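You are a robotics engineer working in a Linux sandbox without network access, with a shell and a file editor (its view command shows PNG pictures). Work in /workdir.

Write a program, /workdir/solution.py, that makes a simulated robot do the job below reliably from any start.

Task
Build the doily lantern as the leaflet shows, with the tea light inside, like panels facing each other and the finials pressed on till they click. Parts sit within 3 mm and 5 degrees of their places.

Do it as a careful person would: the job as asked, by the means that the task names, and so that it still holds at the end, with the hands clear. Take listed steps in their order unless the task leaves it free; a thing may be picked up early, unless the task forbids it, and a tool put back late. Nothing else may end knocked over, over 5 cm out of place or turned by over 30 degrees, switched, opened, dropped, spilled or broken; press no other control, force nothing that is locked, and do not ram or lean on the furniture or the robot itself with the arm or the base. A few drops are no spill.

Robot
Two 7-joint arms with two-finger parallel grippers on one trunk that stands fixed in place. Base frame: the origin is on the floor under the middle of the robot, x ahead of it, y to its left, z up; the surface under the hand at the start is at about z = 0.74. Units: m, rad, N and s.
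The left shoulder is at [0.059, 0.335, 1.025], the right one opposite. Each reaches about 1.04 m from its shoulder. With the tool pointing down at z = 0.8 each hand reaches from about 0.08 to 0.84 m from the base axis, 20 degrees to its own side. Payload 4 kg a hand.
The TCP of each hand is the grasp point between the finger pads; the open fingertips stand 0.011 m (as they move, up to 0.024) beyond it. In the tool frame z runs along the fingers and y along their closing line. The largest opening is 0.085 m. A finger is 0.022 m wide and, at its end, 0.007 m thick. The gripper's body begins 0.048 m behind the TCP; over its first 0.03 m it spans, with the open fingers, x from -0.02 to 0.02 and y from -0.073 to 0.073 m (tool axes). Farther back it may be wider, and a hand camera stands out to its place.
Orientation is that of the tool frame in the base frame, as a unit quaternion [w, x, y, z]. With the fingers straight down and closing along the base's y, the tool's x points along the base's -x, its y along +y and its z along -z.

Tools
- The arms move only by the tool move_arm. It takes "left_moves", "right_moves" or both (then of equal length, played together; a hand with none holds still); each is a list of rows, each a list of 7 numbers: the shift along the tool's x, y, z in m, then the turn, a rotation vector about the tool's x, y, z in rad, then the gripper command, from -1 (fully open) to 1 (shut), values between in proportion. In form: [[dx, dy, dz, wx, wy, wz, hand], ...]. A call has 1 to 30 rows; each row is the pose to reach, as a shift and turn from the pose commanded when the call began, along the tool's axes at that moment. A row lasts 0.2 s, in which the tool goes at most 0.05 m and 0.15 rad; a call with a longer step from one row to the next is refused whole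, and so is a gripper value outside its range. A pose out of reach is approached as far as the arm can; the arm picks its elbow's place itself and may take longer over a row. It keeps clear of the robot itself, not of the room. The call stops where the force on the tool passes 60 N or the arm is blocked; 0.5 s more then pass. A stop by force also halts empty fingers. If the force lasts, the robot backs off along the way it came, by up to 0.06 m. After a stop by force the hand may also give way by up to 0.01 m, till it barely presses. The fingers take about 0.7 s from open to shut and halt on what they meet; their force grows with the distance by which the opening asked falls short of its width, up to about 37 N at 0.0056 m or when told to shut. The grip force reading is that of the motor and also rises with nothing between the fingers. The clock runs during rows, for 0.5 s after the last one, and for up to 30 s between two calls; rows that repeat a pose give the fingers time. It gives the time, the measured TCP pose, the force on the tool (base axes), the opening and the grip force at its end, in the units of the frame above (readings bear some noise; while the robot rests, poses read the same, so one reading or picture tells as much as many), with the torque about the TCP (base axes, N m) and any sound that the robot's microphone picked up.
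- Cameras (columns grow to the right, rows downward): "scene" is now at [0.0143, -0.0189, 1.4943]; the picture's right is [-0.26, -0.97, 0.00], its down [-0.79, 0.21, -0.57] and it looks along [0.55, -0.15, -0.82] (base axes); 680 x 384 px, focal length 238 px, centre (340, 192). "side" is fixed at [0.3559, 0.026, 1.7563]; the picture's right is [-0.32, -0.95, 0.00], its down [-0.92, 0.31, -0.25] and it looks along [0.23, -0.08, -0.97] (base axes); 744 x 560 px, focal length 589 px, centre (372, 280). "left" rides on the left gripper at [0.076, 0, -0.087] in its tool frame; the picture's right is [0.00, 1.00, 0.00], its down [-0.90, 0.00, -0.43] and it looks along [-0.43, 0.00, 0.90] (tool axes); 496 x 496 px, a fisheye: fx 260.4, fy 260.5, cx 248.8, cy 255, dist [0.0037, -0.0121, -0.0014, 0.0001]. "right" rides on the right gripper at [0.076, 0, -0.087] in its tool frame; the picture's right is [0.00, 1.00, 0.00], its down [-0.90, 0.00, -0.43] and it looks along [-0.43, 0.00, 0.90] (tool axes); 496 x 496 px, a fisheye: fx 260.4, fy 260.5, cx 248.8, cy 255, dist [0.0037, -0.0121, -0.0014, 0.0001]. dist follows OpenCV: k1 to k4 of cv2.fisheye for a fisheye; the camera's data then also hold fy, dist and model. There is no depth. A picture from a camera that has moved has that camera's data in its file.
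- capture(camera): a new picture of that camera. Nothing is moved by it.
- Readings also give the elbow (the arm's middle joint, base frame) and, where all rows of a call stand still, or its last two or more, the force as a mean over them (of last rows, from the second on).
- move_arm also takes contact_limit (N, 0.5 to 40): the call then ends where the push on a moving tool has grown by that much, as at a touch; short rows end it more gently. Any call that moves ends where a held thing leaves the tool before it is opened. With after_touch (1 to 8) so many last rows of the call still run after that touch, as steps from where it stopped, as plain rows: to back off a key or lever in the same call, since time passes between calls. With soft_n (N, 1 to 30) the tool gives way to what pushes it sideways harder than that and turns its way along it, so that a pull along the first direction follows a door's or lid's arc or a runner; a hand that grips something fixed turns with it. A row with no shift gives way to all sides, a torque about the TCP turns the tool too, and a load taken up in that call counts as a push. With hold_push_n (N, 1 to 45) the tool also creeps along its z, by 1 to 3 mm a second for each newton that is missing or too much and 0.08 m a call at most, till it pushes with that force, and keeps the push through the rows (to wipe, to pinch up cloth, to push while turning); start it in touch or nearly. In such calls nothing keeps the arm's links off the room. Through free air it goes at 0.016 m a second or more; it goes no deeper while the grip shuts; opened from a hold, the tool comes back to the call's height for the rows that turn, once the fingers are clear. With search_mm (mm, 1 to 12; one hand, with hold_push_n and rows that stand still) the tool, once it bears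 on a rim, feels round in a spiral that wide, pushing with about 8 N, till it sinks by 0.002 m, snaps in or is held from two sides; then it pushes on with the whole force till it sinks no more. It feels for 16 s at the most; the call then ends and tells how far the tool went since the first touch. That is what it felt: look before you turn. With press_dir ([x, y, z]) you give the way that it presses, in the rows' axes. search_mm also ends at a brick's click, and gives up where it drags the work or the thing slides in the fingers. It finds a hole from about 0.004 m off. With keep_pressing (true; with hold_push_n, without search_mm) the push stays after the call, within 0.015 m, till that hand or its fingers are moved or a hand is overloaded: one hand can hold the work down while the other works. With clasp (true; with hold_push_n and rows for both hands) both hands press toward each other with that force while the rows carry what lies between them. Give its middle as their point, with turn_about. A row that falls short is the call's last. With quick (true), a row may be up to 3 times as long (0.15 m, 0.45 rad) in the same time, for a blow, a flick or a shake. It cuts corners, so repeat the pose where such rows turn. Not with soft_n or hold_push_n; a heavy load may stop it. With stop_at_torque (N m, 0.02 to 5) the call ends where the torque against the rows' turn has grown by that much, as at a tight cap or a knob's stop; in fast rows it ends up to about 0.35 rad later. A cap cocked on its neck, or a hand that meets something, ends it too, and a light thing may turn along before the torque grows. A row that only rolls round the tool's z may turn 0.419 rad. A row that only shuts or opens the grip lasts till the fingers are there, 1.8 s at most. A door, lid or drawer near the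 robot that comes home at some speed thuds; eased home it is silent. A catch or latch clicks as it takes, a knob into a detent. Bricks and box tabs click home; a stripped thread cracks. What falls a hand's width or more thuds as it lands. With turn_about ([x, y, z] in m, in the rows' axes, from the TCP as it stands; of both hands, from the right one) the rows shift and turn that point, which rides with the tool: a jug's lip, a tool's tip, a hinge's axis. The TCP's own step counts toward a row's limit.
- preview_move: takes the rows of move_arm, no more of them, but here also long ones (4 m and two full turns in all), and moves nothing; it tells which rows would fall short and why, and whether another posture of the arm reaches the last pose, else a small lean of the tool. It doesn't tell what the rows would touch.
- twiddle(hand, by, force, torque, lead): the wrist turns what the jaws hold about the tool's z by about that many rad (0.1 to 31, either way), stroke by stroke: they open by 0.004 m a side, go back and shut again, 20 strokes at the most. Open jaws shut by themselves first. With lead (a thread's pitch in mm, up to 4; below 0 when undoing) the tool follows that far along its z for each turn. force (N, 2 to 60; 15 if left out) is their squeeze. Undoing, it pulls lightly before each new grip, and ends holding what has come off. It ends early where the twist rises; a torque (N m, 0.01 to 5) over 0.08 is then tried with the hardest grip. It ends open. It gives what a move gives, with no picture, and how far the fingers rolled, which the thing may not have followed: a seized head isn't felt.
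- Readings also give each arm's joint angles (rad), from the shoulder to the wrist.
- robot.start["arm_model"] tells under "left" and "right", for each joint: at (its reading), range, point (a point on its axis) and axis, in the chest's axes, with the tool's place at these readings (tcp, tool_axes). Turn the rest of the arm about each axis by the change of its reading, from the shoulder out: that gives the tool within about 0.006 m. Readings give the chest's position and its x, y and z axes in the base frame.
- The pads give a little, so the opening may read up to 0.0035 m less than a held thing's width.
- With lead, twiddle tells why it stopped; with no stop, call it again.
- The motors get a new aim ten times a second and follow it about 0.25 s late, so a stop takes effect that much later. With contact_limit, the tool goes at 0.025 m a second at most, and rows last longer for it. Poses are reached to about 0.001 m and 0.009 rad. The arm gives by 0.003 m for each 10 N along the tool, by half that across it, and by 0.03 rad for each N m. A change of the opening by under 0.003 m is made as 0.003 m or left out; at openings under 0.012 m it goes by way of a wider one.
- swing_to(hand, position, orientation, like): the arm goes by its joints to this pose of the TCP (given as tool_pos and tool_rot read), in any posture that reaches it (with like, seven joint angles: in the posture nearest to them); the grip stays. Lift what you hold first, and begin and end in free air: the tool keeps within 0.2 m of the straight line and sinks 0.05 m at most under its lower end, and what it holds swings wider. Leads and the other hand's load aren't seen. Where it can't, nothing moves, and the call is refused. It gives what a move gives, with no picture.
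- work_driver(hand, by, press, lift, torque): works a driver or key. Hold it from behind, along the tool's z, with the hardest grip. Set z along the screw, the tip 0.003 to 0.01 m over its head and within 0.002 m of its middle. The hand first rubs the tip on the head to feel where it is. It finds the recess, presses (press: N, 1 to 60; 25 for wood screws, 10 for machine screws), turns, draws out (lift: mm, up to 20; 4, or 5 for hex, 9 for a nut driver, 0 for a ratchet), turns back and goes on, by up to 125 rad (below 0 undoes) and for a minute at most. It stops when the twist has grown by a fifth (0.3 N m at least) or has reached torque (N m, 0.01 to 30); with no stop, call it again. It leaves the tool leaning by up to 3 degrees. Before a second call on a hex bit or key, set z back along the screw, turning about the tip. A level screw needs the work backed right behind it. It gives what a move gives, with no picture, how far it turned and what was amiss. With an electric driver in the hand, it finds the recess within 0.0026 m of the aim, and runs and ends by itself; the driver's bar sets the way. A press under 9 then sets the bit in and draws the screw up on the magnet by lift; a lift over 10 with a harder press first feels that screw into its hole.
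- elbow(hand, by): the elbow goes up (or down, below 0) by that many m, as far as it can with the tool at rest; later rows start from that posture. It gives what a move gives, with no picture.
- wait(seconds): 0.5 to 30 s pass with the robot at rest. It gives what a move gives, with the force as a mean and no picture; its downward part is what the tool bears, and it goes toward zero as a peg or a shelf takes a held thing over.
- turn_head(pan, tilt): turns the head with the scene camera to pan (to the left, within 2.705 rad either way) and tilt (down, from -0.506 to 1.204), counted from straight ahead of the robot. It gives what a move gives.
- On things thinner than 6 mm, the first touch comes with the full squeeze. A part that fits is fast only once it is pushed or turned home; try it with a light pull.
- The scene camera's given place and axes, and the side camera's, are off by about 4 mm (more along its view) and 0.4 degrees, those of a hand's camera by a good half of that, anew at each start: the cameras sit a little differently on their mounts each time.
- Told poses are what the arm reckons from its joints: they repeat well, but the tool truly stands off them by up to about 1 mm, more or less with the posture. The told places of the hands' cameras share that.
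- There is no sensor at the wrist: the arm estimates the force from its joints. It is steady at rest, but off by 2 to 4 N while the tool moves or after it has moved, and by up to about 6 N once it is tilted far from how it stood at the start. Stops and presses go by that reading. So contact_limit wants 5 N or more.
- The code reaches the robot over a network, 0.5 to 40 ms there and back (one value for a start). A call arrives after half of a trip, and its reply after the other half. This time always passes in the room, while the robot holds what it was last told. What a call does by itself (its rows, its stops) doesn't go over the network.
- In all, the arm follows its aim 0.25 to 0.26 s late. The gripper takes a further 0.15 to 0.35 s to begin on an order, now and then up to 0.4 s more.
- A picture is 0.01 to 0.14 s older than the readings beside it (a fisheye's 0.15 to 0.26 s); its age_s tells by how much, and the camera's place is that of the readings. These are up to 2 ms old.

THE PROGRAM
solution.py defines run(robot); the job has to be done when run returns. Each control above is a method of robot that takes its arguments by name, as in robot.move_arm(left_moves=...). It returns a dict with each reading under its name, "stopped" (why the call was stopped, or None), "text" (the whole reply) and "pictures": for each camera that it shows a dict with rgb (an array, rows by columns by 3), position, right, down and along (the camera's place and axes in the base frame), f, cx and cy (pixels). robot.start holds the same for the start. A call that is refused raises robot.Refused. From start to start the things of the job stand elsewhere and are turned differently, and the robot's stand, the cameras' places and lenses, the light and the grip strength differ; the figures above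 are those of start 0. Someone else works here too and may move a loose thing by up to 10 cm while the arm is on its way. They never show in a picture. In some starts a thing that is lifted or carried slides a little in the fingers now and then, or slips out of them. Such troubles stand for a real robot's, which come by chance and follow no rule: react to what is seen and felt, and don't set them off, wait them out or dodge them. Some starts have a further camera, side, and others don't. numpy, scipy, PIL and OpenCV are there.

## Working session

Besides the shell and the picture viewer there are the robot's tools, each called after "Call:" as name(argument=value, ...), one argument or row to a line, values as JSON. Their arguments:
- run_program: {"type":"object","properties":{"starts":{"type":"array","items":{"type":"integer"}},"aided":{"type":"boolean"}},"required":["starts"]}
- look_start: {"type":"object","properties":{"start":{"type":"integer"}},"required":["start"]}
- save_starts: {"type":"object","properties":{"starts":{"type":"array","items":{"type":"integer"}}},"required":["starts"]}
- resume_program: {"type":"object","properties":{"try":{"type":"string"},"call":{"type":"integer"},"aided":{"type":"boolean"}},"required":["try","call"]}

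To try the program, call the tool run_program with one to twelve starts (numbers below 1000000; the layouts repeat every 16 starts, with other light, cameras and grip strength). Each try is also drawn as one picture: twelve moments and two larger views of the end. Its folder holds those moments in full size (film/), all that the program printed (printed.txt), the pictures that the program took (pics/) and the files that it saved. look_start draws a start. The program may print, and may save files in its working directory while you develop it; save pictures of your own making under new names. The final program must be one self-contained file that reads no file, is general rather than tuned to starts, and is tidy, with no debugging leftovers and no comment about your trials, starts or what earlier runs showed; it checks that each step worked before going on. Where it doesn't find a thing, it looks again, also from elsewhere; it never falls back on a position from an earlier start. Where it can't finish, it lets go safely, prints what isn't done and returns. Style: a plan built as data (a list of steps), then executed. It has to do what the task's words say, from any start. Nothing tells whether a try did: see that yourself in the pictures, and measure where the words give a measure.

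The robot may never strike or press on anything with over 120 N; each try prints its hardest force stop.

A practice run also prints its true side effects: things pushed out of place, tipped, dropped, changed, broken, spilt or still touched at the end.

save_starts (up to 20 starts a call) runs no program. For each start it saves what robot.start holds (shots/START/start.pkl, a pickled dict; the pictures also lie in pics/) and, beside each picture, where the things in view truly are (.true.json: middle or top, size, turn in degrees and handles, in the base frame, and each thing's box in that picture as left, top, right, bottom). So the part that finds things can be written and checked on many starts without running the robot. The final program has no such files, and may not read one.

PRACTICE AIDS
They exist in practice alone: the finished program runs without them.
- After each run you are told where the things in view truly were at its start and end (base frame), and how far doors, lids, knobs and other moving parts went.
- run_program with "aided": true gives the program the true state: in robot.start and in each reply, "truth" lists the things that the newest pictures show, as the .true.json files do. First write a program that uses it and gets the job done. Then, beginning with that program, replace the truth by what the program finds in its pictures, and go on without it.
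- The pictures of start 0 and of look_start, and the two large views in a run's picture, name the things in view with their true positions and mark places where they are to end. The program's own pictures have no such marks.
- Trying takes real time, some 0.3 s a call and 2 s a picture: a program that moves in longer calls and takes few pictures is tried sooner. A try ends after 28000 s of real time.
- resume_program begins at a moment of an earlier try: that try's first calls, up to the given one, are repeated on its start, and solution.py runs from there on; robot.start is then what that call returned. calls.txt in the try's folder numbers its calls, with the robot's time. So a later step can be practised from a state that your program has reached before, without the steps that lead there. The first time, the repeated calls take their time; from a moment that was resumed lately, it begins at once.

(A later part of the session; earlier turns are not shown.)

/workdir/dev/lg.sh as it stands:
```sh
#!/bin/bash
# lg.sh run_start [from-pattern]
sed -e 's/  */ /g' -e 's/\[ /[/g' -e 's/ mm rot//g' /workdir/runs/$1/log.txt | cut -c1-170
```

```bash
cd /workdir; cat dev/p6_scene.py
```

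```text
# ---------------------------------------------------------------- what is on the table

SURVEY = [('left', (.44, .04, 1.12), 50, 52), ('left', (.44, .04, 1.12), 0, 52), ('left', (.58, .16, 1.13), -110, 60),
          ('left', (.44, .34, 1.12), -30, 50), ('right', (.56, -.16, 1.12), -70, 58),
          ('right', (.57, -.30, 1.12), -15, 60), ('right', (.43, -.38, 1.11), 25, 54),
          ('right', (.54, -.12, 1.12), 90, 52)]
SECOND_SURVEY = [('left', (.36, .20, 1.10), 10, 45), ('left', (.52, -.05, 1.10), -40, 58),
                 ('left', (.62, .30, 1.10), -70, 50), ('right', (.36, -.15, 1.10), -25, 45),
                 ('right', (.62, -.36, 1.10), 40, 60), ('right', (.62, -.10, 1.10), 60, 56)]
WORK_AREA = np.array([(.28, -.66), (.90, .42)])
DROP_AREA = np.array([(.20, -.72), (.95, .55)])
ON_TABLE = spread((5, 5, .2), (.05, .05, 3))
LEAST_SCORE = {'post rack': .5, 'panel rack': .25, 'base': .45, 'roof': .62, 'finial': .62, 'tea light': .7}
LEAST_SHARE = 0.55
NEXT_LEAFLET = 0.83


def part(name, local, parent=None):
    return Body(name, SHAPES[name], local, parent)


def level_spread(body, shift=5, angle=3):
    """The spread of a body that may slide and turn on a level face."""
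    return spread((shift, shift, .25), (.1, .1, angle), body.T)


def at_rest(shape, T):
    """The pose near T in which a part would rest on the bare table."""
    hull = ConvexHull(shape.corners - shape.middle)
    cones = hull.points[hull.simplices]
    centre = np.average(cones.sum(1) / 4, 0, np.abs(np.linalg.det(cones)))
    normals, heights = hull.equations[:, :3] @ T[:3, :3].T, -hull.equations @ np.r_[centre, 1]
    angles = np.arccos(np.clip(-normals[:, 2], -1, 1))
    k = np.argmin(heights / shape.radius + .02 * angles + 5 * np.maximum(angles - 20 * DEG, 0))
    T = about(apply(T, shape.middle), turn(unit(np.cross(EZ, normals[k])), angles[k])) @ T
    return raised(T, TABLE - apply(T, shape.corners)[:, 2].min())


def lookalikes(body):
    """The poses that colours alone can hardly tell from the body's."""
    middle = body.shape.middle
    if body.name == 'post':
        level = body.T @ turn(EZ, heading(body.T[2, :2]))
        return [level @ about(middle, turn(EX, flip * DEG)) @ turn(EZ, roll * DEG)
                for flip in (0, 180) for roll in (0, 30, 60)]
    if body.name == 'tea light':
        attitudes = [body.T, np.eye(4)] + [spin @ turn(EY, tilt * DEG) for spin in spins(6) for tilt in (90, 135)]
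        return [pose(apply(body.T, EZ * .0085), R) @ pose(-EZ * .0085) for R in attitudes]
    if body.name == 'finial':
        return [pose(body.middle, R) @ pose(-middle) for R in [np.eye(4)] + [spin @ LYING for spin in spins(6)]]
    return [shifted(body.T, body.T[:3, k] * d) for k, d in ((0, 0), (1, .003), (1, -.003), (2, .004), (2, -.004))]


def lid(area, height):
    """An obstacle that keeps the arms above an area in which things may stand anywhere."""
    shape = Shape(box(area[:, 0], area[:, 1], (height - MM, height), WHITE, edged=False))
    shape.skin = thinned(shape.skin, .02)
    return Body('lid', shape, np.eye(4))


class Scene:
    """The things on the table, as far as they have been seen."""

    def __init__(self, rig):
        self.rig, self.bodies, self.screens, self.first_views = rig, [], [], []
        self.far, self.right = .70, -.58
        self.lids = [lid(np.array([(.33, -.55), (.90, .50)]), .93)]

    @property
    def walls(self):
        """The planes that bound the arms: the room's walls, and one that leans back behind the farthest thing."""
        parts = [b for b in self.bodies if b.name != 'leaflet' and not b.held]
        far = max([self.far] + [apply(b.T, b.shape.corners)[:, 0].max() for b in parts]) + .04
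        back = -rotation(EY * LEAFLET_LEAN)[:, 0]
        return np.array([[*back, -back @ (far, 0, TABLE)], [-1, 0, 0, self.far + .19], [0, 1, 0, -self.right]])

    def named(self, *names):
        return [b for b in self.bodies if b.name in names]

    def riders(self, body):
        return [b for b in self.bodies if body in b.lineage()[1:]]

    def look_from(self, hand, T):
        q = Space(self, hand, parked=True).posture([T], [hand.width])[1]
        if q is None or hand.load:
            return []
        travel(self, hand, T, q)
        return self.rig.look(hand.name)

    def look_around(self, places):
        views = []
        for name, lens, azimuth, pitch in places:
            hand = self.rig.hands[name]
            views += self.look_from(hand, camera_at(np.array(lens), 0, azimuth * DEG, pitch * DEG))
        return views

    def survey(self):
        """Finds the whole kit, and how the hands' cameras sit."""
        views = self.look_around(SURVEY)
        try:
            self.identify(views)
        except Trouble:
            self.bodies = []
            views += self.look_around(SECOND_SURVEY)
            self.identify(views)
        self.lids, self.first_views = [], views
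        for view in views:
            view.allow_for(self.bodies + self.screens)
        self.read_grooves(self.named('post'), views)

    def surroundings(self, body):
        """Points all over the things that a body could touch."""
        others = [b for b in self.bodies + self.screens if body not in b.lineage() and not b.held]
        return np.vstack([apply(b.T, np.vstack([b.shape.skin, b.shape.middle])) for b in others] + [np.zeros((1, 3))])

    def clearance(self, body, T):
        """How far a body at T would be from the other things; below 0 inside one of them or behind a leaflet."""
        offsets = [apply(inv(b.T), T[:3, 3]) for b in self.named('leaflet') + self.screens]
        if any(x > 0 and abs(y) < .25 for x, y, _ in offsets):
            return -1
        return box_distance(apply(inv(T), self.surroundings(body)), body.shape.boxes).min()

    def resting_places(self, views, body, area):
        """Points just over the table or close to a thing on it, and for each the odds that the body has come there."""
        cells = grid(*[np.arange(*span, .006) for span in (*np.transpose(area), (TABLE + .003, TABLE + .19))])
        near = cKDTree(self.surroundings(body)).query(cells, distance_upper_bound=.025)[0]
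        cells, wanted = cells[np.minimum(near, cells[:, 2] - TABLE) < .03], LONE_PROBES[body.name][0][0]
        now, before = [evidence(group, wanted, cells, 8) for group in (views, self.first_views)]
        return cells, np.maximum(now - np.maximum(before, 0), 1e-3) ** 3

    def matches(self, views, body, area):
        """The scores and poses at which a body, with what it carries, could be in an area; the best first."""
        group, small, start = [body] + self.riders(body), body.shape.radius < 0.04, body.T
        half_period = {'base': 45, 'roof': 45, 'tea light': 1}.get(body.name, 90)
        turns = np.arange(-half_period, half_period, 30 if small else 6) * DEG
        for score, motion in itertools.islice(search(views, group, area, turns, .003 if small else .005), 12):
            if self.clearance(body, motion @ start) > -3 * MM:
                body.put(motion @ start)
                near = body.middle[:2] + np.array([[-.012], [.012]])
                for _, nudge in itertools.islice(search(views, group, near, np.arange(-6, 7, 2) * DEG, .002), 1):
                    yield score, nudge @ motion @ start

    def add(self, views, name, T, area=WORK_AREA, contents=()):
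        body = part(name, raised(T, TABLE))
        self.bodies = self.bodies + [body] + [part(n, local, body) for n, local in contents]
        score, T = next(self.matches(views, body, area), (0, None))
        if score < LEAST_SCORE[name]:
            raise Trouble(f'the {name} was not found')
        body.put(T)
        return body

    def calibrate(self, views, free, anchors=(), bands=(6, 4, 2.5)):
        hands = self.rig.hands.values()
        pads = [Body('pads', OPEN_PADS, np.eye(4), hand) for hand in hands]
        cameras = {**{h.mount: spread(2.5, .35) for h in hands}, **{v: spread(.3, .04) for v in views}}
        return fit(views, {**free, **cameras}, self.bodies, pads + list(anchors), bands)

    def identify(self, views):
        """Finds the large things first, which also show how the cameras sit, and then the small ones."""
        self.bodies, upright = [], np.eye(4)
        for view in views:
            view.allow_for([])
        self.base, roof = self.add(views, 'base', upright), self.add(views, 'roof', upright)
        self.calibrate(views, {b: ON_TABLE for b in self.bodies})
        post_rack = self.add(views, 'post rack', upright,
                             contents=[('post', pose((0, .048 * k, RACK_FLOOR))) for k in np.arange(4) - 1.5])
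        panel_rack = self.add(views, 'panel rack', upright,
                              contents=[('pink panel', pose((0, .038 * k, RACK_FLOOR))) for k in np.arange(4) - 1.5])
        posts, panels = self.riders(post_rack), self.riders(panel_rack)
        free = {b: ON_TABLE for b in self.bodies if b.parent is None}
        self.calibrate(views, free, posts)
        for panel in panels:
            panel.name = paper_colour(views, panel, self.bodies)
            panel.shape = SHAPES[panel.name]
            self.find_lean(views, panel)
        if len(self.named('pink panel')) != 2:
            raise Trouble('the colours of the panels could not be told apart')
        free.update({b: spread((.7, .7, .3), (.2, .2, 1)) for b in posts})
        free.update({b: spread((1, 1, .3), (1, .2, 1)) for b in panels})
        self.calibrate(views, free, bands=(2.5, 2))
        leaflet = part('leaflet', find_leaflet(views, max(.68, apply(roof.T, roof.shape.corners)[:, 0].max() - .03)))
        self.bodies.append(leaflet)
        self.screens = [part('leaflet', shifted(leaflet.T, EY * NEXT_LEAFLET))]
        self.far, self.right = leaflet.T[0, 3], table_edge(views)
        area = np.array([WORK_AREA[0], (WORK_AREA[1, 0], max(post_rack.T[1, 3], panel_rack.T[1, 3]) + .06)])
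        finials = [self.add(views, 'finial', raised(LYING, .0079), area) for _ in range(4)]
        tea = self.add(views, 'tea light', upright, area)
        for finial in finials:
            self.orient(views, finial)
        fit(views, {tea: ON_TABLE}, self.bodies, bands=(3, 2))

    def best_fit(self, views, body, poses, deviations, bands=(5, 3, 2)):
        """Fits a body from each of these poses and keeps the best; returns the share of its outline found."""
        results, riders = [], self.riders(body)
        for T in poses:
            body.put(T, body.parent)
            results.append((share(fit(views, {body: deviations}, self.bodies, riders, bands), body, *riders),
                            body.local))
        found, body.local = max(results, key=first)
        return found

    def find_lean(self, views, panel):
        """Finds to which side a panel leans in its slot."""
        return self.best_fit(views, panel, [levelled(panel.T) @ turn(EX, a * DEG) for a in (-3.5, 0, 3.5)],
                             spread((1, .7, .3), (1, .2, 1)), (4, 2.5, 2))

    def level_fit(self, views, body):
        """Fits a thing that rests on the table, with what it carries; returns the share of the outlines found."""
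        riders = self.riders(body)
        if body.name == 'panel rack':
            fit(views, {body: level_spread(body)}, self.bodies)
            for panel in riders:
                self.find_lean(views, panel)
        return self.best_fit(views, body, [body.T], level_spread(body))

    def orient(self, views, body, count=6):
        """Finds which way round a lying finial points."""
        poses = [about(body.middle, spin) @ body.T for spin in spins(count)]
        return self.best_fit(views, body, poses, level_spread(body, 3, 25), (3, 2, 1.5))

    def viewpoints(self, hand, points, azimuths, distances, pitches, space, dislike=lambda _: 0, count=3):
        """The best few poses and postures from which a hand's camera sees the points, with their costs."""
        placed = [(b.shape, b.T) for b in self.bodies] + space.blinds
        target, options, best = points.mean(0) + EZ * 0.02, [], []
        for azimuth, distance, pitch in itertools.product(azimuths, distances, pitches):
            T = camera_at(target, distance, azimuth, pitch * DEG)
            options.append((4 * distance + dislike((T @ LENS)[:3, 3]), T))
        for cost, T in sorted(options, key=first):
            limit = best[-1][0] if len(best) == count else np.inf
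            if cost < limit:
                effort, q = space.posture([T], [OPEN], margin=0.025)
                if cost + effort < limit:
                    cost += effort + 3 * (1 - in_sight(placed, (T @ LENS)[:3, 3], points).mean())
                    best = sorted(best + [(cost, hand, T, q)], key=first)[:count]
        return best

    def look_at(self, points, azimuths, distances=(.2, .25, .3), pitches=(35, 48, 60)):
        """A view of the points by the empty hand that gets the best one."""
        options = [option for hand in self.rig.hands.values() if not hand.load for option in
                   self.viewpoints(hand, points, azimuths, distances, pitches, Space(self, hand, parked=True), count=1)]
        if not options:
            return []
        _, hand, T, q = min(options, key=first)
        hand.open_to(OPEN)
        travel(self, hand, T, q)
        return self.rig.look(hand.name)

    def confirm(self, views, body):
        """Measures a body and its carrier anew; they have to be about where they were."""
        carrier = body.lineage()[-1]
        before = body.T  # dev
        free = {body: level_spread(body, 1, 1), **{v: spread(.5, .05) for v in views}}
        free[carrier] = level_spread(carrier, 2.5, 10 if body.name == 'finial' else 1.5)
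        others = [b for b in self.riders(carrier) if b is not body]
        tally = fit(views, free, self.bodies, others)
        found = share(tally, body)
        if body.name == 'finial':
            found = self.orient(views, body, 2)
        elif body is not carrier and body.name != 'post':
            found = self.find_lean(views, body)
        log('confirm', body.name, '%.2f %.2f' % (found, share(tally, carrier, *others)), show(inv(before) @ body.T))
        if body is not carrier and share(tally, carrier, body, *others) < LEAST_SHARE:
            raise Astray(carrier, 'is not where it was')
        if found < LEAST_SHARE:
            raise Astray(body, 'is not where it was')

    def stayed(self, views, rack, slot, height):
        """Whether a rack still stands on the table after a part was drawn that high out of one of its slots."""
        start, inward = rack.T, unit((rack.T[:3, 3] - slot) * (1, 1, 0))
        edge = start[:3, 3] + inward * np.abs(rack.shape.corners[:, 1]).max()
        tipped = [about(edge, rotation(np.cross(EZ, inward) * h / norm(edge - slot))) @ start
                  for h in (height / 2, height)]
        hanging = self.best_fit(views, rack, tipped + [raised(start, height)], spread(2, (2, 1, 1)))
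        risen = apply(rack.T @ inv(start), slot)[2] - slot[2]
        standing = self.best_fit(views, rack, [start], spread((2, 2, .2), (.1, .1, 1)))
        log('  rack standing %.2f hanging %.2f risen %.1f' % (standing, hanging, risen * 1000), show(inv(start) @ rack.T))
        if risen > .006 and hanging > standing + .1:
            rack.put(start)
            return False
        return True

    def circle_round(self, spot, radius, azimuths, distances, pitches):
        points = spot + circle(radius, .01)
        return [view for azimuth in azimuths
                for view in self.look_at(points, (azimuth + np.arange(-40, 41, 20)) * DEG, distances, pitches)]

    def refind(self, body):
        """Looks for a thing that was moved or dropped: round its last place first, then everywhere."""
        start, spot, sides = (body.local, body.parent), np.r_[body.middle[:2], TABLE], np.array([[-1], [1]])
        height = max(apply(b.T, b.shape.corners)[:, 2].max() for b in [body] + self.riders(body))
        self.lids = [lid(spot[:2] + .15 * sides, min(height, TABLE + min(DECK + 2 * body.shape.radius, .19)))]
        views = self.circle_round(spot, .08, (0, 110, -110), (.3, .36), (55, 70))
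        for other in self.named('base', 'post rack', 'panel rack'):
            if other not in body.lineage() and not other.held and norm(other.middle - spot) < .2:
                self.review(views, other)
        for area in (np.clip(spot[:2] + .25 * sides, *DROP_AREA), DROP_AREA):
            if area is DROP_AREA:
                views += self.look_around(SURVEY)
            found = self.locate(views, body, area)
            if found > .35 and (found < .75 or body.parent is None and body.name in LONE_PROBES):
                close = self.circle_round(body.middle, body.shape.radius, (55, -55), (.22, .27), (45, 60))
                views += close
                found = self.locate(views, body, body.middle[:2] + .1 * sides)
            if found > .55:
                break
            body.local, body.parent = start
        else:
            raise Trouble(f'the {body.name} was not found again')
        self.lids = []
        if body.name == 'post' and body.parent is None:
            self.read_grooves([body], views)

    def review(self, views, body):
        """Brings the place of a large thing up to date, as it may have been pushed along with a part."""
        start = body.local
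        if self.level_fit(views, body) < LEAST_SHARE:
            body.local = start
            if self.locate(views, body, body.middle[:2] + np.array([[-.16], [.16]])) < LEAST_SHARE:
                body.local = start
        log('  review', body.name, show(inv(start) @ body.local))

    def locate(self, views, body, area):
        """Tries a body in its last seats, on the table and in free attitudes; returns how well the best fits."""
        results, lone = [(0, body.local, body.parent)], body.name in LONE_PROBES and not self.riders(body)

        def rating(outline, bonus):
            colours = resemblance(views, body.name, body.T[None], 2)[0] if lone else outline
            log('  match %.2f %.2f %.2f' % (outline, colours, bonus), body.parent and body.parent.name, show(body.T))
            room = 0 if body.parent else self.clearance(body, body.T)
            if lone:
                bonus -= max(resemblance(self.first_views, body.name, body.T[None], 2)[0] - .15, 0)
            bonus -= 10 * max(min(room, apply(body.T, body.shape.corners)[:, 2].min() - TABLE) - .006, 0)
            return (outline + colours) / 2 + bonus if room > -3 * MM else 0, body.local, body.parent

        def flat_rating(T, bonus):
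            body.put(T)
            return rating(self.level_fit(views, body), bonus)

        for view in views:
            view.allow_for([b for b in self.bodies + self.screens if body not in b.lineage()])
        for seat in [seat for seat in (body.slot, body.seat) if seat and seat.parent]:
            body.put(seat.T, seat.parent)
            results.append(rating(self.find_lean(views, body) if seat.parent.name == 'panel rack'
                                  else self.best_fit(views, body, [seat.T], spread(1, 1)), .08))
        body.put(flat_pose(0, 0, TABLE, heading(body.T[:, 0])))
        for score, T in [] if lone else list(itertools.islice(self.matches(views, body, area), 3)):
            results.append(flat_rating(T, .3 * min(score - LEAST_SCORE[body.name] - .2, 0)))
        for T in tumble(views, body, *self.resting_places(views, body, area))[:3] if lone else []:
            body.put(T)
            results.append(max((rating(self.best_fit(views, body, [guess], spread(4, 6), (6, 4, 2.5, 2)), -.04)
                                for guess in lookalikes(body)), key=first))
            rest, middle = at_rest(body.shape, results[-1][1]), body.shape.middle
            if norm(apply(rest, middle) - apply(results[-1][1], middle)) < .012:
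                results.append(flat_rating(rest, 0))
        found, body.local, body.parent = max(results, key=first)
        log('refound', body.name, body.middle, show(body.T), '%.2f' % found)
        return found

    def read_grooves(self, posts, views=()):
        """Looks at posts from their corners until it is plain which of their faces have the grooves."""
        views, unsure = list(views), list(posts)
        for side in (45, -45, 25, -25, 70, -70):
            facing = wrap(heading(unsure[0].T[:, 1]), np.pi / 2)
            points = np.array([apply(p.T, EZ * .107) for p in unsure])
            fresh = self.look_at(points, facing + (side + np.array([-10, 0, 10])) * DEG, pitches=(25, 35, 45))
            if fresh:
                fit(views + fresh, {**{p: level_spread(p, .7, 1) for p in posts}, fresh[0]: spread(1.5, .2)},
                    self.bodies, bands=(4, 2.5, 2))
            views += fresh
            for post in list(unsure):
                quarters, certainty = groove_turn(views, post, self.bodies)
                log('groove', quarters, round(certainty, 2))
                if certainty > 0.6:
                    post.local = post.local @ turn(EZ, quarters * np.pi / 2)
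                    unsure.remove(post)
            if not unsure:
                return
        raise Trouble('the grooves of a post could not be made out')
```

```bash
cd /workdir; dev/lg.sh 028_start8 | grep -v " match " | awk -F'[][]' '{print}' | sed -n '/TROUBLE/,$p' | cut -c1-220 | head -120
```

```text
[37 17s] TROUBLE the finial slipped out of the fingers
[47 18s] review base [0.77 0.22 0.03] [-0.01 0. -0.04]
[47 19s] refound finial [0.635 -0.162 0.748] [638.65 -151.28 747.82] [84.85 52.34 -75.61] 0.97
[53 21s] refound finial [0.635 -0.161 0.748] [638.5 -150.98 747.74] [84.94 52.25 -75.71] 0.95
[53 21s] == set the base within reach
[53 21s] == make room round the base
[53 21s] == put the tea light in the ring
[53 23s] choose tea light ('right', 3) 1.0
[56 23s] confirm tea light 0.90 0.90 [-0.25 -0.13 0.06] [0. -0. -0.04]
[63 24s] INJECT drop tea light [0.638 -0.032 0.821]
[66 24s] TROUBLE the tea light slipped out of the fingers
[77 25s] review base [-1.19 1.29 -0.81] [-0. 0.01 0.38]
[77 28s] refound tea light [0.64 -0.032 0.789] [638.92 -31.91 770.59] [-0.06 1.92 -1.6 ] 0.71
[84 34s] refound tea light [0.639 -0.032 0.787] [639.26 -31.86 768.71] [-0.56 -0.06 -109.27] 0.70
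[84 36s] choose tea light ('right', 4) 0.56
[87 36s] confirm tea light 0.88 0.88 [-1.08 0.29 -0.01] [-0. 0.01 0. ]
[98 38s] slips 0.81 0.82 [-0.28 0.02 0.15] [-0.07 1.65 0. ]
[98 38s] measure tea light 0.81 [-0.75 0.02 0.33] [-0.01 0.72 -0. ] | 0.99 [0.72 -1.4 1.09] [0.01 -0.02 -0.33]
[102 38s] measure tea light 0.82 [0.43 0.08 -0.44] [0.01 -1.06 -0. ] | 0.95 [-0.58 -0.03 -1.34] [0.03 -0.02 -0.01]
[104 38s] settle 2 [-0.3 0.2 0.1]
[105 38s] peck tea light 0 [-0.07 -0.28 2.3 ] [-0.07 0.04 0.21] [0.6 -0.6 0.2]
[107 38s] lowered tea light 0 [1.36 0.64 1.7 ] [0.42 -0.5 0.21] [-2.2 -1.2 11.7]
[111 38s] placed tea light 0.80 [0.35 0.46 0.45] [-0.02 0.13 -0.07] 
[111 38s] == stand a post in its socket
[111 38s] choose post ('left', 48) 0.25
[116 39s] confirm post 0.99 0.94 [-1.71 0.03 0.04] [-0.1 -0.01 0.28]
[122 39s] rack standing 0.98 hanging 0.99 risen 1.5 [-0.06 -0.02 0.06] [0.01 -0.03 -0.31]
[125 39s] INJECT drop post [0.713 0.043 1.046]
[128 39s] TROUBLE the post slipped out of the fingers
[140 40s] review base [0.42 -1.07 0.7 ] [-0.03 0.01 0.02]
[140 41s] review post rack [0.2 1.18 0.04] [-0.01 0.04 0.09]
[140 42s] refound post [0.709 -0.058 0.749] [711.69 16.09 748.97] [67.84 -70.2 67.83] 0.86
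[144 44s] refound post [0.709 -0.057 0.749] [712.15 17.26 748.93] [67.75 -70.26 67.74] 0.87
[147 44s] groove 1 0.42
[151 45s] groove 1 1.42
[151 45s] choose post None 3
[151 45s] choose post ('right', 34) 0.73
[155 46s] confirm post 0.98 0.98 [-0.41 0.01 1.4 ] [-0. -0.02 0. ]
[161 46s] meeting left 64 0.16 [0.65 -0.122 0.899] 1
[167 47s] in hand 0.92 [-0.83 -2.55 -0.12] [-0.07 0.06 0.62] (0, np.float64(0.0))
[182 48s] slips 0.81 0.77 [-0.01 0.13 6.59] [0.09 0.01 -0.02]
[182 48s] measure post 0.81 [-0.16 0.76 0.64] [-0.34 0.05 0.05] | 0.90 [-1.25 0.28 1.34] [0.04 0.02 0.06]
[186 48s] measure post 0.82 [-0.01 0.42 -0.01] [0.25 0. -0.07] | 0.90 [-0.03 -0.17 0.8 ] [0.01 0.02 0.04]
[190 48s] settle 4 [0.3 -0. 1. ]
[191 48s] peck post 0 [-0.03 0.06 14.88] [-0.06 0.34 0.12] [-0.4 -0.4 1. ]
[192 48s] lowered post 0 [-0.38 -0.67 0.08] [-0.18 0.21 0.02] [0. 1.1 4.4]
[196 48s] placed post 0.80 [0.09 -0.23 -0.14] [-0.03 -0.13 0.12] (0, np.float64(1.0))
[196 48s] == stand a post in its socket
[196 48s] choose post ('left', 48) 0.3
[201 49s] confirm post 0.98 0.95 [-0.96 0.45 0.14] [0.01 -0. 0.12]
[207 49s] rack standing 0.99 hanging 0.99 risen 0.6 [-0.56 0.74 -0.02] [0. -0.01 0.04]
[217 51s] slips 0.91 0.83 [0.07 0.07 -5.92] [0.06 -0.08 0.11]
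[217 51s] measure post 0.91 [-0.39 0.41 0.4 ] [0.18 0.08 0.22] | 0.92 [-0.02 -0.09 -0.69] [0.01 -0. -0.02]
[221 51s] measure post 0.87 [-0.51 0.01 0.1 ] [-0. 0.44 0.08] | 0.91 [-0.03 0.07 -0.42] [0. 0.01 0. ]
[222 51s] settle 1 [-0.1 0.3 0.2]
[223 51s] peck post 0 [-0.41 0.28 14.83] [-0.12 -0.01 0.17] [-0.3 -0.8 2.8]
[224 51s] lowered post 0 [-0.97 0.11 0.63] [-0.12 0.1 0.17] [-1. 0.2 6.2]
[228 51s] placed post 0.91 [0.05 -0.01 0.09] [-0.02 -0.02 -0.21] (0, np.float64(1.0))
[228 51s] == stand a post in its socket
[228 51s] choose post ('left', 66) 0.41
[235 51s] confirm post 0.99 0.94 [0.42 -0.99 0.06] [-0. -0.01 0.29]
[241 52s] rack standing 0.99 hanging 1.00 risen 1.1 [-0.43 0.82 0.1 ] [0.01 -0. 0.06]
[250 53s] slips 0.87 0.86 [-0.03 0.24 0.05] [0.2 0.02 -0.02]
[250 53s] measure post 0.87 [-0.11 1.09 1.74] [0.06 -0. 0.07] | 0.91 [-0.08 1.11 0.52] [0.03 0.04 0.04]
[254 54s] measure post 0.84 [-0.06 0.22 0.1 ] [-0.04 0.04 0.01] | 0.91 [-0.15 0.03 0.18] [-0.03 0.01 -0.12]
[256 54s] settle 2 [-0.2 -0.2 -0.3]
[257 54s] peck post 0 [0.28 -0.08 14.3 ] [0.03 -0.27 -0.1 ] [0.9 -1.6 0.2]
[258 54s] lowered post 0 [0.71 -0.02 0.3 ] [0.03 -0.23 0.06] [-0.7 -0.5 3.3]
[262 54s] placed post 0.92 [-0.19 0.01 -0.11] [-0.04 0.11 0. ] (0, np.float64(1.0))
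[262 54s] == stand a post in its socket
[262 54s] choose post ('left', 30) 0.39
[270 55s] confirm post 0.96 0.98 [-0.17 -1.15 0.08] [-0.03 -0.07 -0.01]
[276 55s] rack standing 0.99 hanging 0.97 risen 4.0 [0.59 0.54 -0.03] [-0.01 0. -0.05]
[284 57s] slips 0.88 0.79 [0.04 -0.74 6.67] [-0.45 -0.03 0. ]
[284 57s] measure post 0.88 [0.05 0.51 0.19] [-0.07 -0. -0. ] | 0.87 [0.56 -1.04 -0.21] [0.01 -0.01 0.03]
[288 57s] measure post 0.86 [-0.02 -0.04 0.05] [0.11 0.02 -0.12] | 0.88 [0.05 0.3 -0.09] [0.02 -0.01 -0.01]
[292 57s] settle 4 [0.2 -0.2 -0. ]
[293 57s] peck post 0 [0.12 0.47 14.59] [-0.11 -0.29 0.12] [1.1 0.1 2.2]
[294 57s] lowered post 0 [0.42 0.31 0.49] [0. -0.15 0.04] [-1. -1. 6.6]
[298 57s] placed post 0.91 [0.3 -0.18 0.19] [0.07 -0.06 -0.27] (0, np.float64(1.0))
[298 57s] == slide in a pink panel
[298 58s] choose pink panel ('left', 4) 1.08
[303 58s] confirm pink panel 0.98 0.90 [1.03 -0.96 0.14] [-0.11 -0.13 -0.17]
[309 59s] rack standing 0.91 hanging 0.55 risen 17.5 [0.71 0.36 -0.06] [0.01 -0.02 0.43]
[313 59s] INJECT drop pink panel [0.659 0.054 1.098]
[316 59s] TROUBLE the pink panel slipped out of the fingers
[329 61s] review base [-0.28 0.25 -0.16] [0.05 -0.02 -0.19]
[329 61s] review post rack [1.1 1.78 -0.15] [-0.02 0.01 -0.36]
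[329 62s] review panel rack [-0.62 1.33 0.31] [-0.04 0.03 0.02]
[329 65s] refound pink panel [0.894 0.161 0.742] [864.98 206.54 741.64] [-31.87 108.76 -108.74] 0.78
[329 68s] refound pink panel [0.894 0.161 0.742] [923.69 114.76 741.65] [31.8 -108.79 -108.81] 0.79
[329 68s] choose pink panel None 3
[329 68s] choose pink panel None 3
[329 68s] choose pink panel None 4
[329 68s] choose pink panel None 4
[329 72s] drag left [-0.046 0.019 0. ] True [887.87 163.36 768.75] [159.2 -31.67 57.94] 3.0749252137939194
[334 72s] dragged [-0.043 0.018 -0.001] [3.2 -1.4 7.7]
[341 72s] review post rack [0.18 -1.46 -0.04] [0.01 -0. 0.18]
[341 74s] refound pink panel [0.852 0.179 0.742] [822.86 224.71 741.64] [87.36 25.42 25.41] 0.99
[347 77s] refound pink panel [0.851 0.179 0.744] [880.12 133.56 743.47] [-86.81 -23.91 27.2 ] 0.89
[347 77s] choose pink panel None inf
[347 77s] choose pink panel ('left', 26) 2.63
[350 77s] confirm pink panel 0.94 0.94 [0.29 0.16 -0.1 ] [-0.02 0.15 -0. ]
[353 77s] settle 1 [0.2 0.1 0.5]
[355 77s] table [-2.05 -0.5 2.91] [0.07 -0.12 -0.19] [-1.4 -0.7 3.3]
[359 77s] TROUBLE the pink panel was missed by the grip
[363 78s] review post rack [-0.65 1.11 -0.05] [0.01 -0. 0.09]
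[363 79s] refound pink panel [0.849 0.175 0.742] [876.51 127.72 741.61] [30.06 -110.05 -110.05] 0.99
[369 82s] refound pink panel [0.85 0.174 0.742] [877.95 127.76 741.62] [30.51 -109.76 -109.71] 0.91
[369 82s] choose pink panel None 3
[369 82s] choose pink panel ('left', 27) 2.9
[372 82s] confirm pink panel 0.98 0.98 [0.69 0.14 0.07] [0.03 -0.22 0.01]
[377 82s] settle 3 [-0. 0.3 -0.6]
[379 82s] table [1.37 0.04 1.63] [-0.29 -0.28 0.03] [-0.9 -0.2 3.8]
[387 82s] meeting right 3 0.72 [0.498 0.156 0.915] 3
[394 84s] in hand 0.94 [-0.33 0.7 0.9 ] [-0.11 0.39 0.54] 
[407 85s] slips 0.96 0.96 [-0.02 -0.02 -0.01] [-0.01 0.02 -0.02]
[407 85s] measure pink panel 0.96 [-0.44 -0.08 -1.44] [0.07 -0.18 0.06] | 0.85 [1.92 0.72 -0.58] [-0.03 -0.02 0.28]
[411 86s] measure pink panel 0.94 [-0.3 0.1 0.39] [0.1 0.11 -0.04] | 0.84 [0.03 -0.44 -0.28] [-0.01 -0.03 -0.12]
[412 86s] settle 1 [0.1 0.3 0.1]
```

```bash
cd /workdir; dev/lg.sh 028_start8 | grep -v " match " | sed -n '/^\[412 /,$p' | grep -v settle | cut -c1-200 | head -70
```

```text
[413 86s] peck pink panel 0 [-0.4 0.45 104.12] [0.12 0.12 -0.17] [-0.4 -1. -1.1]
[416 87s] slips 0.95 0.95 [-0.03 -0.01 0.01] [-0. 0.04 0. ]
[416 87s] measure pink panel 0.95 [-0.13 -0.01 -0.78] [-0. 0.07 0. ] | 0.86 [-0.33 -0.25 -0.09] [-0.01 0.01 0.07]
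[424 87s] peck pink panel 1 [0.51 -0.81 111.1 ] [-0.22 -0.11 -0.27] [-0.5 -0.9 0.1]
[433 87s] peck pink panel 2 [-0.9 0.02 104.61] [-0.22 0.38 -0.19] [-0.5 -0.5 0.3]
[436 87s] measure pink panel 0.96 [0.09 0.01 0.65] [0.03 -0.02 -0.03] | 0.85 [-0.26 0.65 0.3 ] [0.01 -0.01 -0.03]
[442 87s] peck pink panel 3 [0.77 -1.61 110.14] [-0.26 0. -0.22] [-0.9 -2. 1.1]
[445 87s] peck pink panel 4 [0.87 -0.56 104.24] [-0.34 -0.07 -0.23] [0.3 -0.7 1.8]
[453 87s] peck pink panel 5 [-0.39 -0.02 103.85] [0.22 -0.01 -0.18] [-1.1 -1.3 0.3]
[456 87s] measure pink panel 0.94 [0.25 -0.03 -0.57] [0.09 0.04 -0.23] | 0.86 [0.45 0.29 1.07] [0.03 -0.02 0.02]
[460 87s] peck pink panel 6 [1.09 0.32 104.53] [0.41 -0.09 0.04] [-1. -1.1 0.7]
[465 87s] peck pink panel 7 [0.63 1.24 104.33] [0.41 -0.09 0.04] [-1.5 -0.5 -0.3]
[471 87s] peck pink panel 8 [-0.28 -1.87 109.63] [-0.39 0.09 -0.03] [-0.4 -1.8 6.6]
[474 87s] measure pink panel 0.95 [-0.17 0.01 -0.13] [-0.02 -0.11 0.07] | 0.84 [0.13 -0.43 0.11] [-0.01 -0.03 0.03]
[481 87s] peck pink panel 9 [2.01 0.79 104.13] [0.41 -0.48 -0.06] [-1.7 -0.9 0.3]
[484 87s] peck pink panel 10 [-0.94 0.08 104.63] [-0.07 0.03 -0.02] [-0.3 -2.5 1. ]
[492 87s] peck pink panel 11 [1.53 -1.12 110.03] [0.09 -0.15 -0.08] [-1.2 -1. 0.2]
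[495 88s] measure pink panel 0.95 [-0.27 -0.02 0.35] [-0.02 0.19 0.04] | 0.85 [-0.2 -0.2 -0.65] [-0.05 0. 0.05]
[503 88s] peck pink panel 12 [-0.38 0.52 104.04] [-0. 0.02 -0.18] [-0.3 -2. -1.1]
[512 88s] peck pink panel 13 [-1.67 -1.33 110.04] [-0.32 0.04 -0.29] [-0.4 -0.6 0.3]
[521 88s] peck pink panel 14 [1.92 -2.12 109.84] [-0.64 -0.12 -0.32] [-0.5 -1.4 5.4]
[524 88s] measure pink panel 0.96 [0.43 -0.04 -0.05] [-0.09 -0.07 0.08] | 0.85 [0.02 0.24 0.78] [-0. -0.02 0.04]
[527 88s] peck pink panel 15 [1.09 0.83 108.9 ] [-0.06 -0.8 0.19] [-1.1 -2.3 0.9]
[534 88s] peck pink panel 16 [0.54 -2.54 109.28] [-0.12 -0.07 0.18] [-0.5 -0.2 1.6]
[540 88s] peck pink panel 17 [1.79 0.53 109.18] [0.06 -0.08 0.03] [-2.3 -1.5 4.8]
[543 88s] measure pink panel 0.92 [-0.23 0.12 -0.6 ] [0.09 -0.03 -0.01] | 0.85 [-0. 0.13 -0.02] [0.03 -0.02 -0.15]
[548 88s] peck pink panel 18 [-1.79 0.28 104.6 ] [0.37 0.31 -0.2 ] [-0.3 -2.7 -1. ]
[553 88s] peck pink panel 19 [1.28 -1.25 109.79] [0.37 -0.02 -0.28] [-2. -0.3 -0.1]
[558 88s] peck pink panel 20 [0.62 2.07 109.79] [0.37 -0.01 -0.2 ] [-1.2 0.3 1.1]
[561 89s] measure pink panel 0.93 [0.19 0.02 -0.77] [0.05 0.01 -0.04] | 0.85 [-0.3 0.84 0.25] [0.01 -0.01 0.06]
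[565 89s] peck pink panel 21 [-0.76 -1.78 110.6 ] [0.18 -0.1 -0.15] [-2. -2.2 -0.1]
[572 89s] peck pink panel 22 [2.44 0.3 104.2 ] [0.19 -0.1 -0.32] [-1.1 -0.7 -2.4]
[575 89s] peck pink panel 23 [-1.57 -0.01 110.31] [0.19 -0.1 -0.32] [-0.6 -0.6 0. ]
[577 89s] TROUBLE the pink panel would not go in
[578 89s] TROUBLE the pink panel cannot be put down
[578 90s] TROUBLE the pink panel cannot be put down
[578 91s] TROUBLE the pink panel cannot be put down
[578 91s] TROUBLE the pink panel cannot be put down
[578 92s] TROUBLE the pink panel cannot be put down
```

```bash
cd /workdir; ls runs/028_start8 | head -20; ls runs/028_start8 | wc -l; cat dev/sv.py; cat dev/b1.py
```

```text
calls.txt
film
film.png
log.txt
pics
printed.txt
solution.py
trace.txt
v003_left.pkl
v005_left.pkl
v007_left.pkl
v010_left.pkl
v013_right.pkl
v015_right.pkl
v018_right.pkl
v021_right.pkl
v024_right.pkl
v027_right.pkl
v041_right.pkl
v044_right.pkl
112
# sv.py run_start out ids... : pictures (with the model as it was believed when taken, if o)
exec(open('/workdir/dev/g2.py').read())
run,out=sys.argv[1:3]; ims=[]; os.path.exists(out) and os.remove(out); sc=float(os.environ.get('SC',1)); crop=eval(os.environ.get('CROP','None'))
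for a in sys.argv[3:]:
    v=V(run,int(a.rstrip('o')))
    B=[Body(n,SHAPES[n],T) for n,T,h in getattr(v,'bodies',[]) if n!='leaflet']
    if a.endswith('o'): im=overlay(v,B,sc=sc,crop=crop or (0,0,*v.size))
    else: im=overlay(v,[Body('x',SHAPES['base'],np.eye(4))],sc=sc,crop=crop or (0,0,*v.size),raw=True)
    cv2.putText(im,str(v.id)+v.camera[0],(4,16),0,.55,(0,255,255),2); ims.append(im)
sheet(ims,out)
# bench helpers: rebuild scene + views of a run
exec(open('/workdir/dev/g2.py').read())
def ids(run,lo,hi): return [i for i in sorted(int(re.search(r'/v(\d+)_',f)[1]) for f in glob.glob(f'/workdir/runs/{run}/v*.pkl')) if lo<=i<=hi]
def bench(run,lo,hi):
    vs=[V(run,i) for i in ids(run,lo,hi)]
    sc=Scene.__new__(Scene); sc.lids=[]; sc.bodies=[part(n,T) for n,T,h in vs[0].bodies]; sc.base=sc.named('base')[0]; sc.far,sc.right,sc.screens=.81,-.6,[part('leaflet',shifted(sc.named('leaflet')[0].T,EY*NEXT_LEAFLET))]
    sc.first_views=[V(run,i) for i in ids(run,0,30)[:8]]; then=[part(n,T) for n,T,h in V(run,ids(run,0,60)[8]).bodies]
    for v in sc.first_views: v.allow_for(then+sc.screens)
    return sc,vs
def lost(sc,name): return max(sc.named(name),key=lambda b:apply(b.T,b.shape.corners)[:,2].min())
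def rv(p,r): return pose(np.array(p)*MM,rotation(np.array(r)*DEG))
PAL=np.array([(255,255,255),(150,200,240),(40,70,130),(0,200,255),(30,30,60),(200,100,255),(255,120,0),(0,0,0),(0,255,0),(160,160,0)],np.uint8)
def cls(v): return PAL[v.classes]
def rawim(v): return np.clip(v.image[...,::-1]*200,0,255).astype(np.uint8)
def builder(run,lo,hi):
    sc,vs=bench(run,lo,hi); B=Builder(FakeRobot(int(run.split('start')[1])%16)); sc.rig=B.rig; B.scene=sc; B.site=sc.base.T
    sc.right=-pickle.load(open('/workdir/shots/scene%d.pkl'%(int(run.split('start')[1])%16),'rb'))[1][1,3]; sc.far=sc.named('leaflet')[0].T[0,3]
    for b in sc.bodies:
        for c in sc.named('base','post rack','panel rack'):
            if c is not b and b.parent is None and b.name not in('base','post rack','panel rack') and lean(b.T)<.1 and .744<b.T[2,3]<.9 and np.all(np.abs(apply(inv(c.T),b.T[:3,3])[:2])<c.shape.corners.max(0)[:2]): b.put(b.T,c)
    return B,vs
```

```bash
cd /workdir; dev/lg.sh 028_start15 | grep -v " match " | sed -n '/INJECT drop pink/,$p' | grep -v -e settle -e review | cut -c1-200 | head -90
```

```text
[353 70s] INJECT drop pink panel [0.576 0.175 0.968]
[356 70s] TROUBLE the pink panel slipped out of the fingers
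[369 75s] refound pink panel [0.656 0.223 0.754] [669.33 275.53 753.3 ] [1.63 -114.14 110.79] 0.88
[369 78s] refound pink panel [0.656 0.223 0.754] [642.94 169.7 753.8 ] [-32.42 -122.24 -126.17] 0.87
[369 78s] choose pink panel None 3
[369 78s] choose pink panel ('left', 36) 1.9
[372 79s] confirm pink panel 0.94 0.94 [-0.45 0.14 0.64] [0.03 0.21 0. ]
[377 79s] table [-0.16 0.36 2.37] [0.35 -0.12 -0.01] [2. -0.5 2.4]
[381 79s] TROUBLE the pink panel was missed by the grip
[391 83s] refound pink panel [0.653 0.223 0.755] [668.59 275.38 754.93] [0.27 -113.04 108.14] 0.93
[397 89s] refound pink panel [0.653 0.223 0.755] [668.57 275.31 754.63] [91.08 0.11 -26.27] 0.93
[397 89s] choose pink panel None 3
[397 89s] choose pink panel ('left', 37) 2.07
[400 89s] confirm pink panel 0.98 0.98 [0.61 0.1 0.09] [-0.03 0.11 0. ]
[411 89s] table [-0.21 0.53 2.12] [-0.52 0.04 0.06] [1.6 -1. 3.2]
[415 89s] TROUBLE the pink panel was missed by the grip
[425 94s] refound pink panel [0.652 0.223 0.754] [634.55 171.42 754.38] [-85.59 27.46 -1.17] 0.92
[431 100s] refound pink panel [0.652 0.223 0.755] [634.54 171.39 754.54] [-85.71 27.5 -1.27] 0.92
[431 100s] choose pink panel None 3
[431 100s] choose pink panel ('left', 36) 2.53
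[434 100s] confirm pink panel 0.94 0.94 [0.67 -0.14 0.33] [0.02 -0.01 -0.01]
[441 100s] table [-0.42 -0.66 2.09] [0.22 -0.06 -0.17] [2.9 -0.1 1.9]
[445 100s] TROUBLE the pink panel was missed by the grip
[455 105s] refound pink panel [0.651 0.223 0.754] [631.73 171.46 754.47] [40.53 118.92 125.56] 0.93
[461 110s] refound pink panel [0.651 0.223 0.755] [631.7 171.55 754.95] [-85.42 29.19 -2.65] 0.93
[461 110s] choose pink panel None 3
[461 111s] choose pink panel ('left', 37) 2.61
[465 111s] confirm pink panel 0.98 0.98 [0.6 -0.17 0.2 ] [-0.02 -0.05 -0. ]
[470 111s] table [-0.19 0.46 2.67] [-0.52 0.05 -0.05] [1.2 -0.5 2.6]
[474 111s] TROUBLE the pink panel was missed by the grip
[484 115s] refound pink panel [0.65 0.223 0.755] [629.39 172.31 754.81] [-84.75 30.9 -3.87] 0.93
[490 121s] refound pink panel [0.65 0.223 0.755] [629.41 172.29 754.69] [42.6 117.39 124.59] 0.93
[490 121s] choose pink panel None 3
[490 121s] choose pink panel ('right', 54) 2.95
[494 121s] confirm pink panel 0.97 0.97 [-1.07 0.19 -0.72] [-0.01 -0.09 -0. ]
[499 121s] table [-1.26 0.28 1.33] [-0.26 -0.07 -0.21] [2.8 1.8 2.2]
[503 121s] TROUBLE the pink panel was missed by the grip
[514 127s] refound pink panel [0.65 0.224 0.756] [672.44 273.49 755.84] [-6.39 -110.2 102.97] 0.89
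[520 132s] refound pink panel [0.65 0.224 0.755] [627.81 173.91 755.43] [43.97 115.86 123.76] 0.90
[520 132s] choose pink panel None 3
[520 133s] choose pink panel None 3
[520 133s] choose pink panel None 4
[520 133s] choose pink panel ('right', 55) 3.04
[524 134s] confirm pink panel 0.95 0.95 [-0.78 -0.23 -1.19] [0.09 -0.08 -0.02]
[529 134s] table [1.38 -0.1 1.78] [0.37 -0.19 -0.14] [0.4 2.9 1.5]
[533 134s] TROUBLE the pink panel was missed by the grip
[544 138s] refound pink panel [0.647 0.226 0.755] [621.33 177.62 754.67] [-83.25 34.72 -8.31] 0.92
[550 144s] refound pink panel [0.647 0.226 0.755] [621.28 177.58 754.63] [-83.23 34.71 -8.32] 0.92
[550 144s] choose pink panel None 3
[550 144s] choose pink panel None 3
[550 144s] choose pink panel None 4
[550 145s] choose pink panel ('left', 54) 3.21
[555 145s] confirm pink panel 0.98 0.98 [0.03 0.08 -1.16] [-0.04 -0.09 -0. ]
[560 145s] table [-0.93 1.2 1.52] [-0.18 0.07 -0.28] [0.4 -1.9 2.2]
[564 146s] meeting right 2 0.29 [0.65 -0.076 0.907] 3
[573 147s] in hand 0.14 [-1.62 7.06 1.61] [6.55 1.57 -2.38] 
[573 147s] TROUBLE the pink panel is not held as it should be
[583 150s] slips 0.14 0.27 [-0.08 -13.71 1.79] [-11.17 -0.01 0.34]
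[583 150s] measure pink panel 0.25 [0.1 -13.52 1.74] [-10.34 0.2 0.77] | 0.76 [-0.57 1.11 0.6 ] [0.03 -0.01 -0.18]
[587 150s] measure pink panel 0.16 [0.32 0.47 0.97] [0.74 0.14 0.05] | 0.75 [0.16 0.88 -0.29] [0.01 -0.01 -0.02]
[589 150s] peck pink panel 0 [-0.36 0.05 7.53] [-0.29 0.09 0.07] [2.1 0.2 -4.7]
[590 150s] lowered pink panel 0 [0.03 -0.37 -2.16] [-0.31 0.13 -0.07] [1.9 0.3 -3.2]
[594 151s] placed pink panel 0.21 [-0.1 -0.12 -0.07] [0.13 0.15 0.28] 
```

```bash
cd /workdir; ls runs/028_start15/*.pkl | sed 's/.*\/v//' | tr '\n' ' ' | cut -c 600-; echo; grep -n "" runs/028_start15/calls.txt | sed -n '370,384p' | cut -c1-260;  dev/lg.sh 028_start15 | grep -v " match " | sed -n '/^\[594 /,$p' | cut -c1-200 | head -20
```

```text
.pkl 224_left.pkl 227_left.pkl 239_right.pkl 240_left.pkl 257_right.pkl 258_left.pkl 261_right.pkl 262_left.pkl 268_right.pkl 269_left.pkl 276_left.pkl 282_left.pkl 289_left.pkl 290_right.pkl 293_left.pkl 294_right.pkl 303_left.pkl 304_right.pkl 309_left.pkl 315_left.pkl 322_left.pkl 323_right.pkl 326_left.pkl 327_right.pkl 338_left.pkl 339_right.pkl 344_left.pkl 350_left.pkl 361_left.pkl 364_left.pkl 369_left.pkl 372_left.pkl 385_left.pkl 388_left.pkl 391_left.pkl 394_left.pkl 397_left.pkl 400_left.pkl 419_left.pkl 422_left.pkl 425_left.pkl 428_left.pkl 431_left.pkl 434_left.pkl 449_left.pkl 452_left.pkl 455_left.pkl 458_left.pkl 461_left.pkl 465_left.pkl 478_left.pkl 481_left.pkl 484_left.pkl 487_left.pkl 490_left.pkl 494_right.pkl 508_left.pkl 511_left.pkl 514_left.pkl 517_left.pkl 520_left.pkl 524_right.pkl 538_left.pkl 541_left.pkl 544_left.pkl 547_left.pkl 550_left.pkl 555_left.pkl 572_right.pkl 573_left.pkl 582_left.pkl 583_right.pkl 586_left.pkl 587_right.pkl 593_left.pkl 594_right.pkl 

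370:370 753.1 s move_arm
371:371 763.4 s swing_to
372:372 763.4 s capture
373:373 764.2 s move_arm
374:374 765.9 s move_arm
375:375 766.6 s move_arm
376:376 767.5 s move_arm
377:377 769.4 s move_arm
378:378 771.0 s move_arm
379:379 771.9 s move_arm
380:380 773.4 s move_arm
381:381 774.3 s move_arm
382:382 778.0 s move_arm
383:383 778.8 s move_arm
384:384 791.3 s swing_to
[594 151s] placed pink panel 0.21 [-0.1 -0.12 -0.07] [0.13 0.15 0.28] 
```

```bash
cd /workdir/dev; export OMP_NUM_THREADS=1; SC=.75 python sv.py 028_start15 /tmp/a.png 372o 394 397 555o 573 572; grep -n "" ../runs/028_start15/trace.txt | grep -E "^[0-9]+:\[?(37[5-9]|38[01]|56[0-4]) " | cut -c1-250 | head -30; tail -5 ../runs/028_start15/printed.txt
```

```text
FAILED slide in a pink panel: the pink panel is not held as it should be
```

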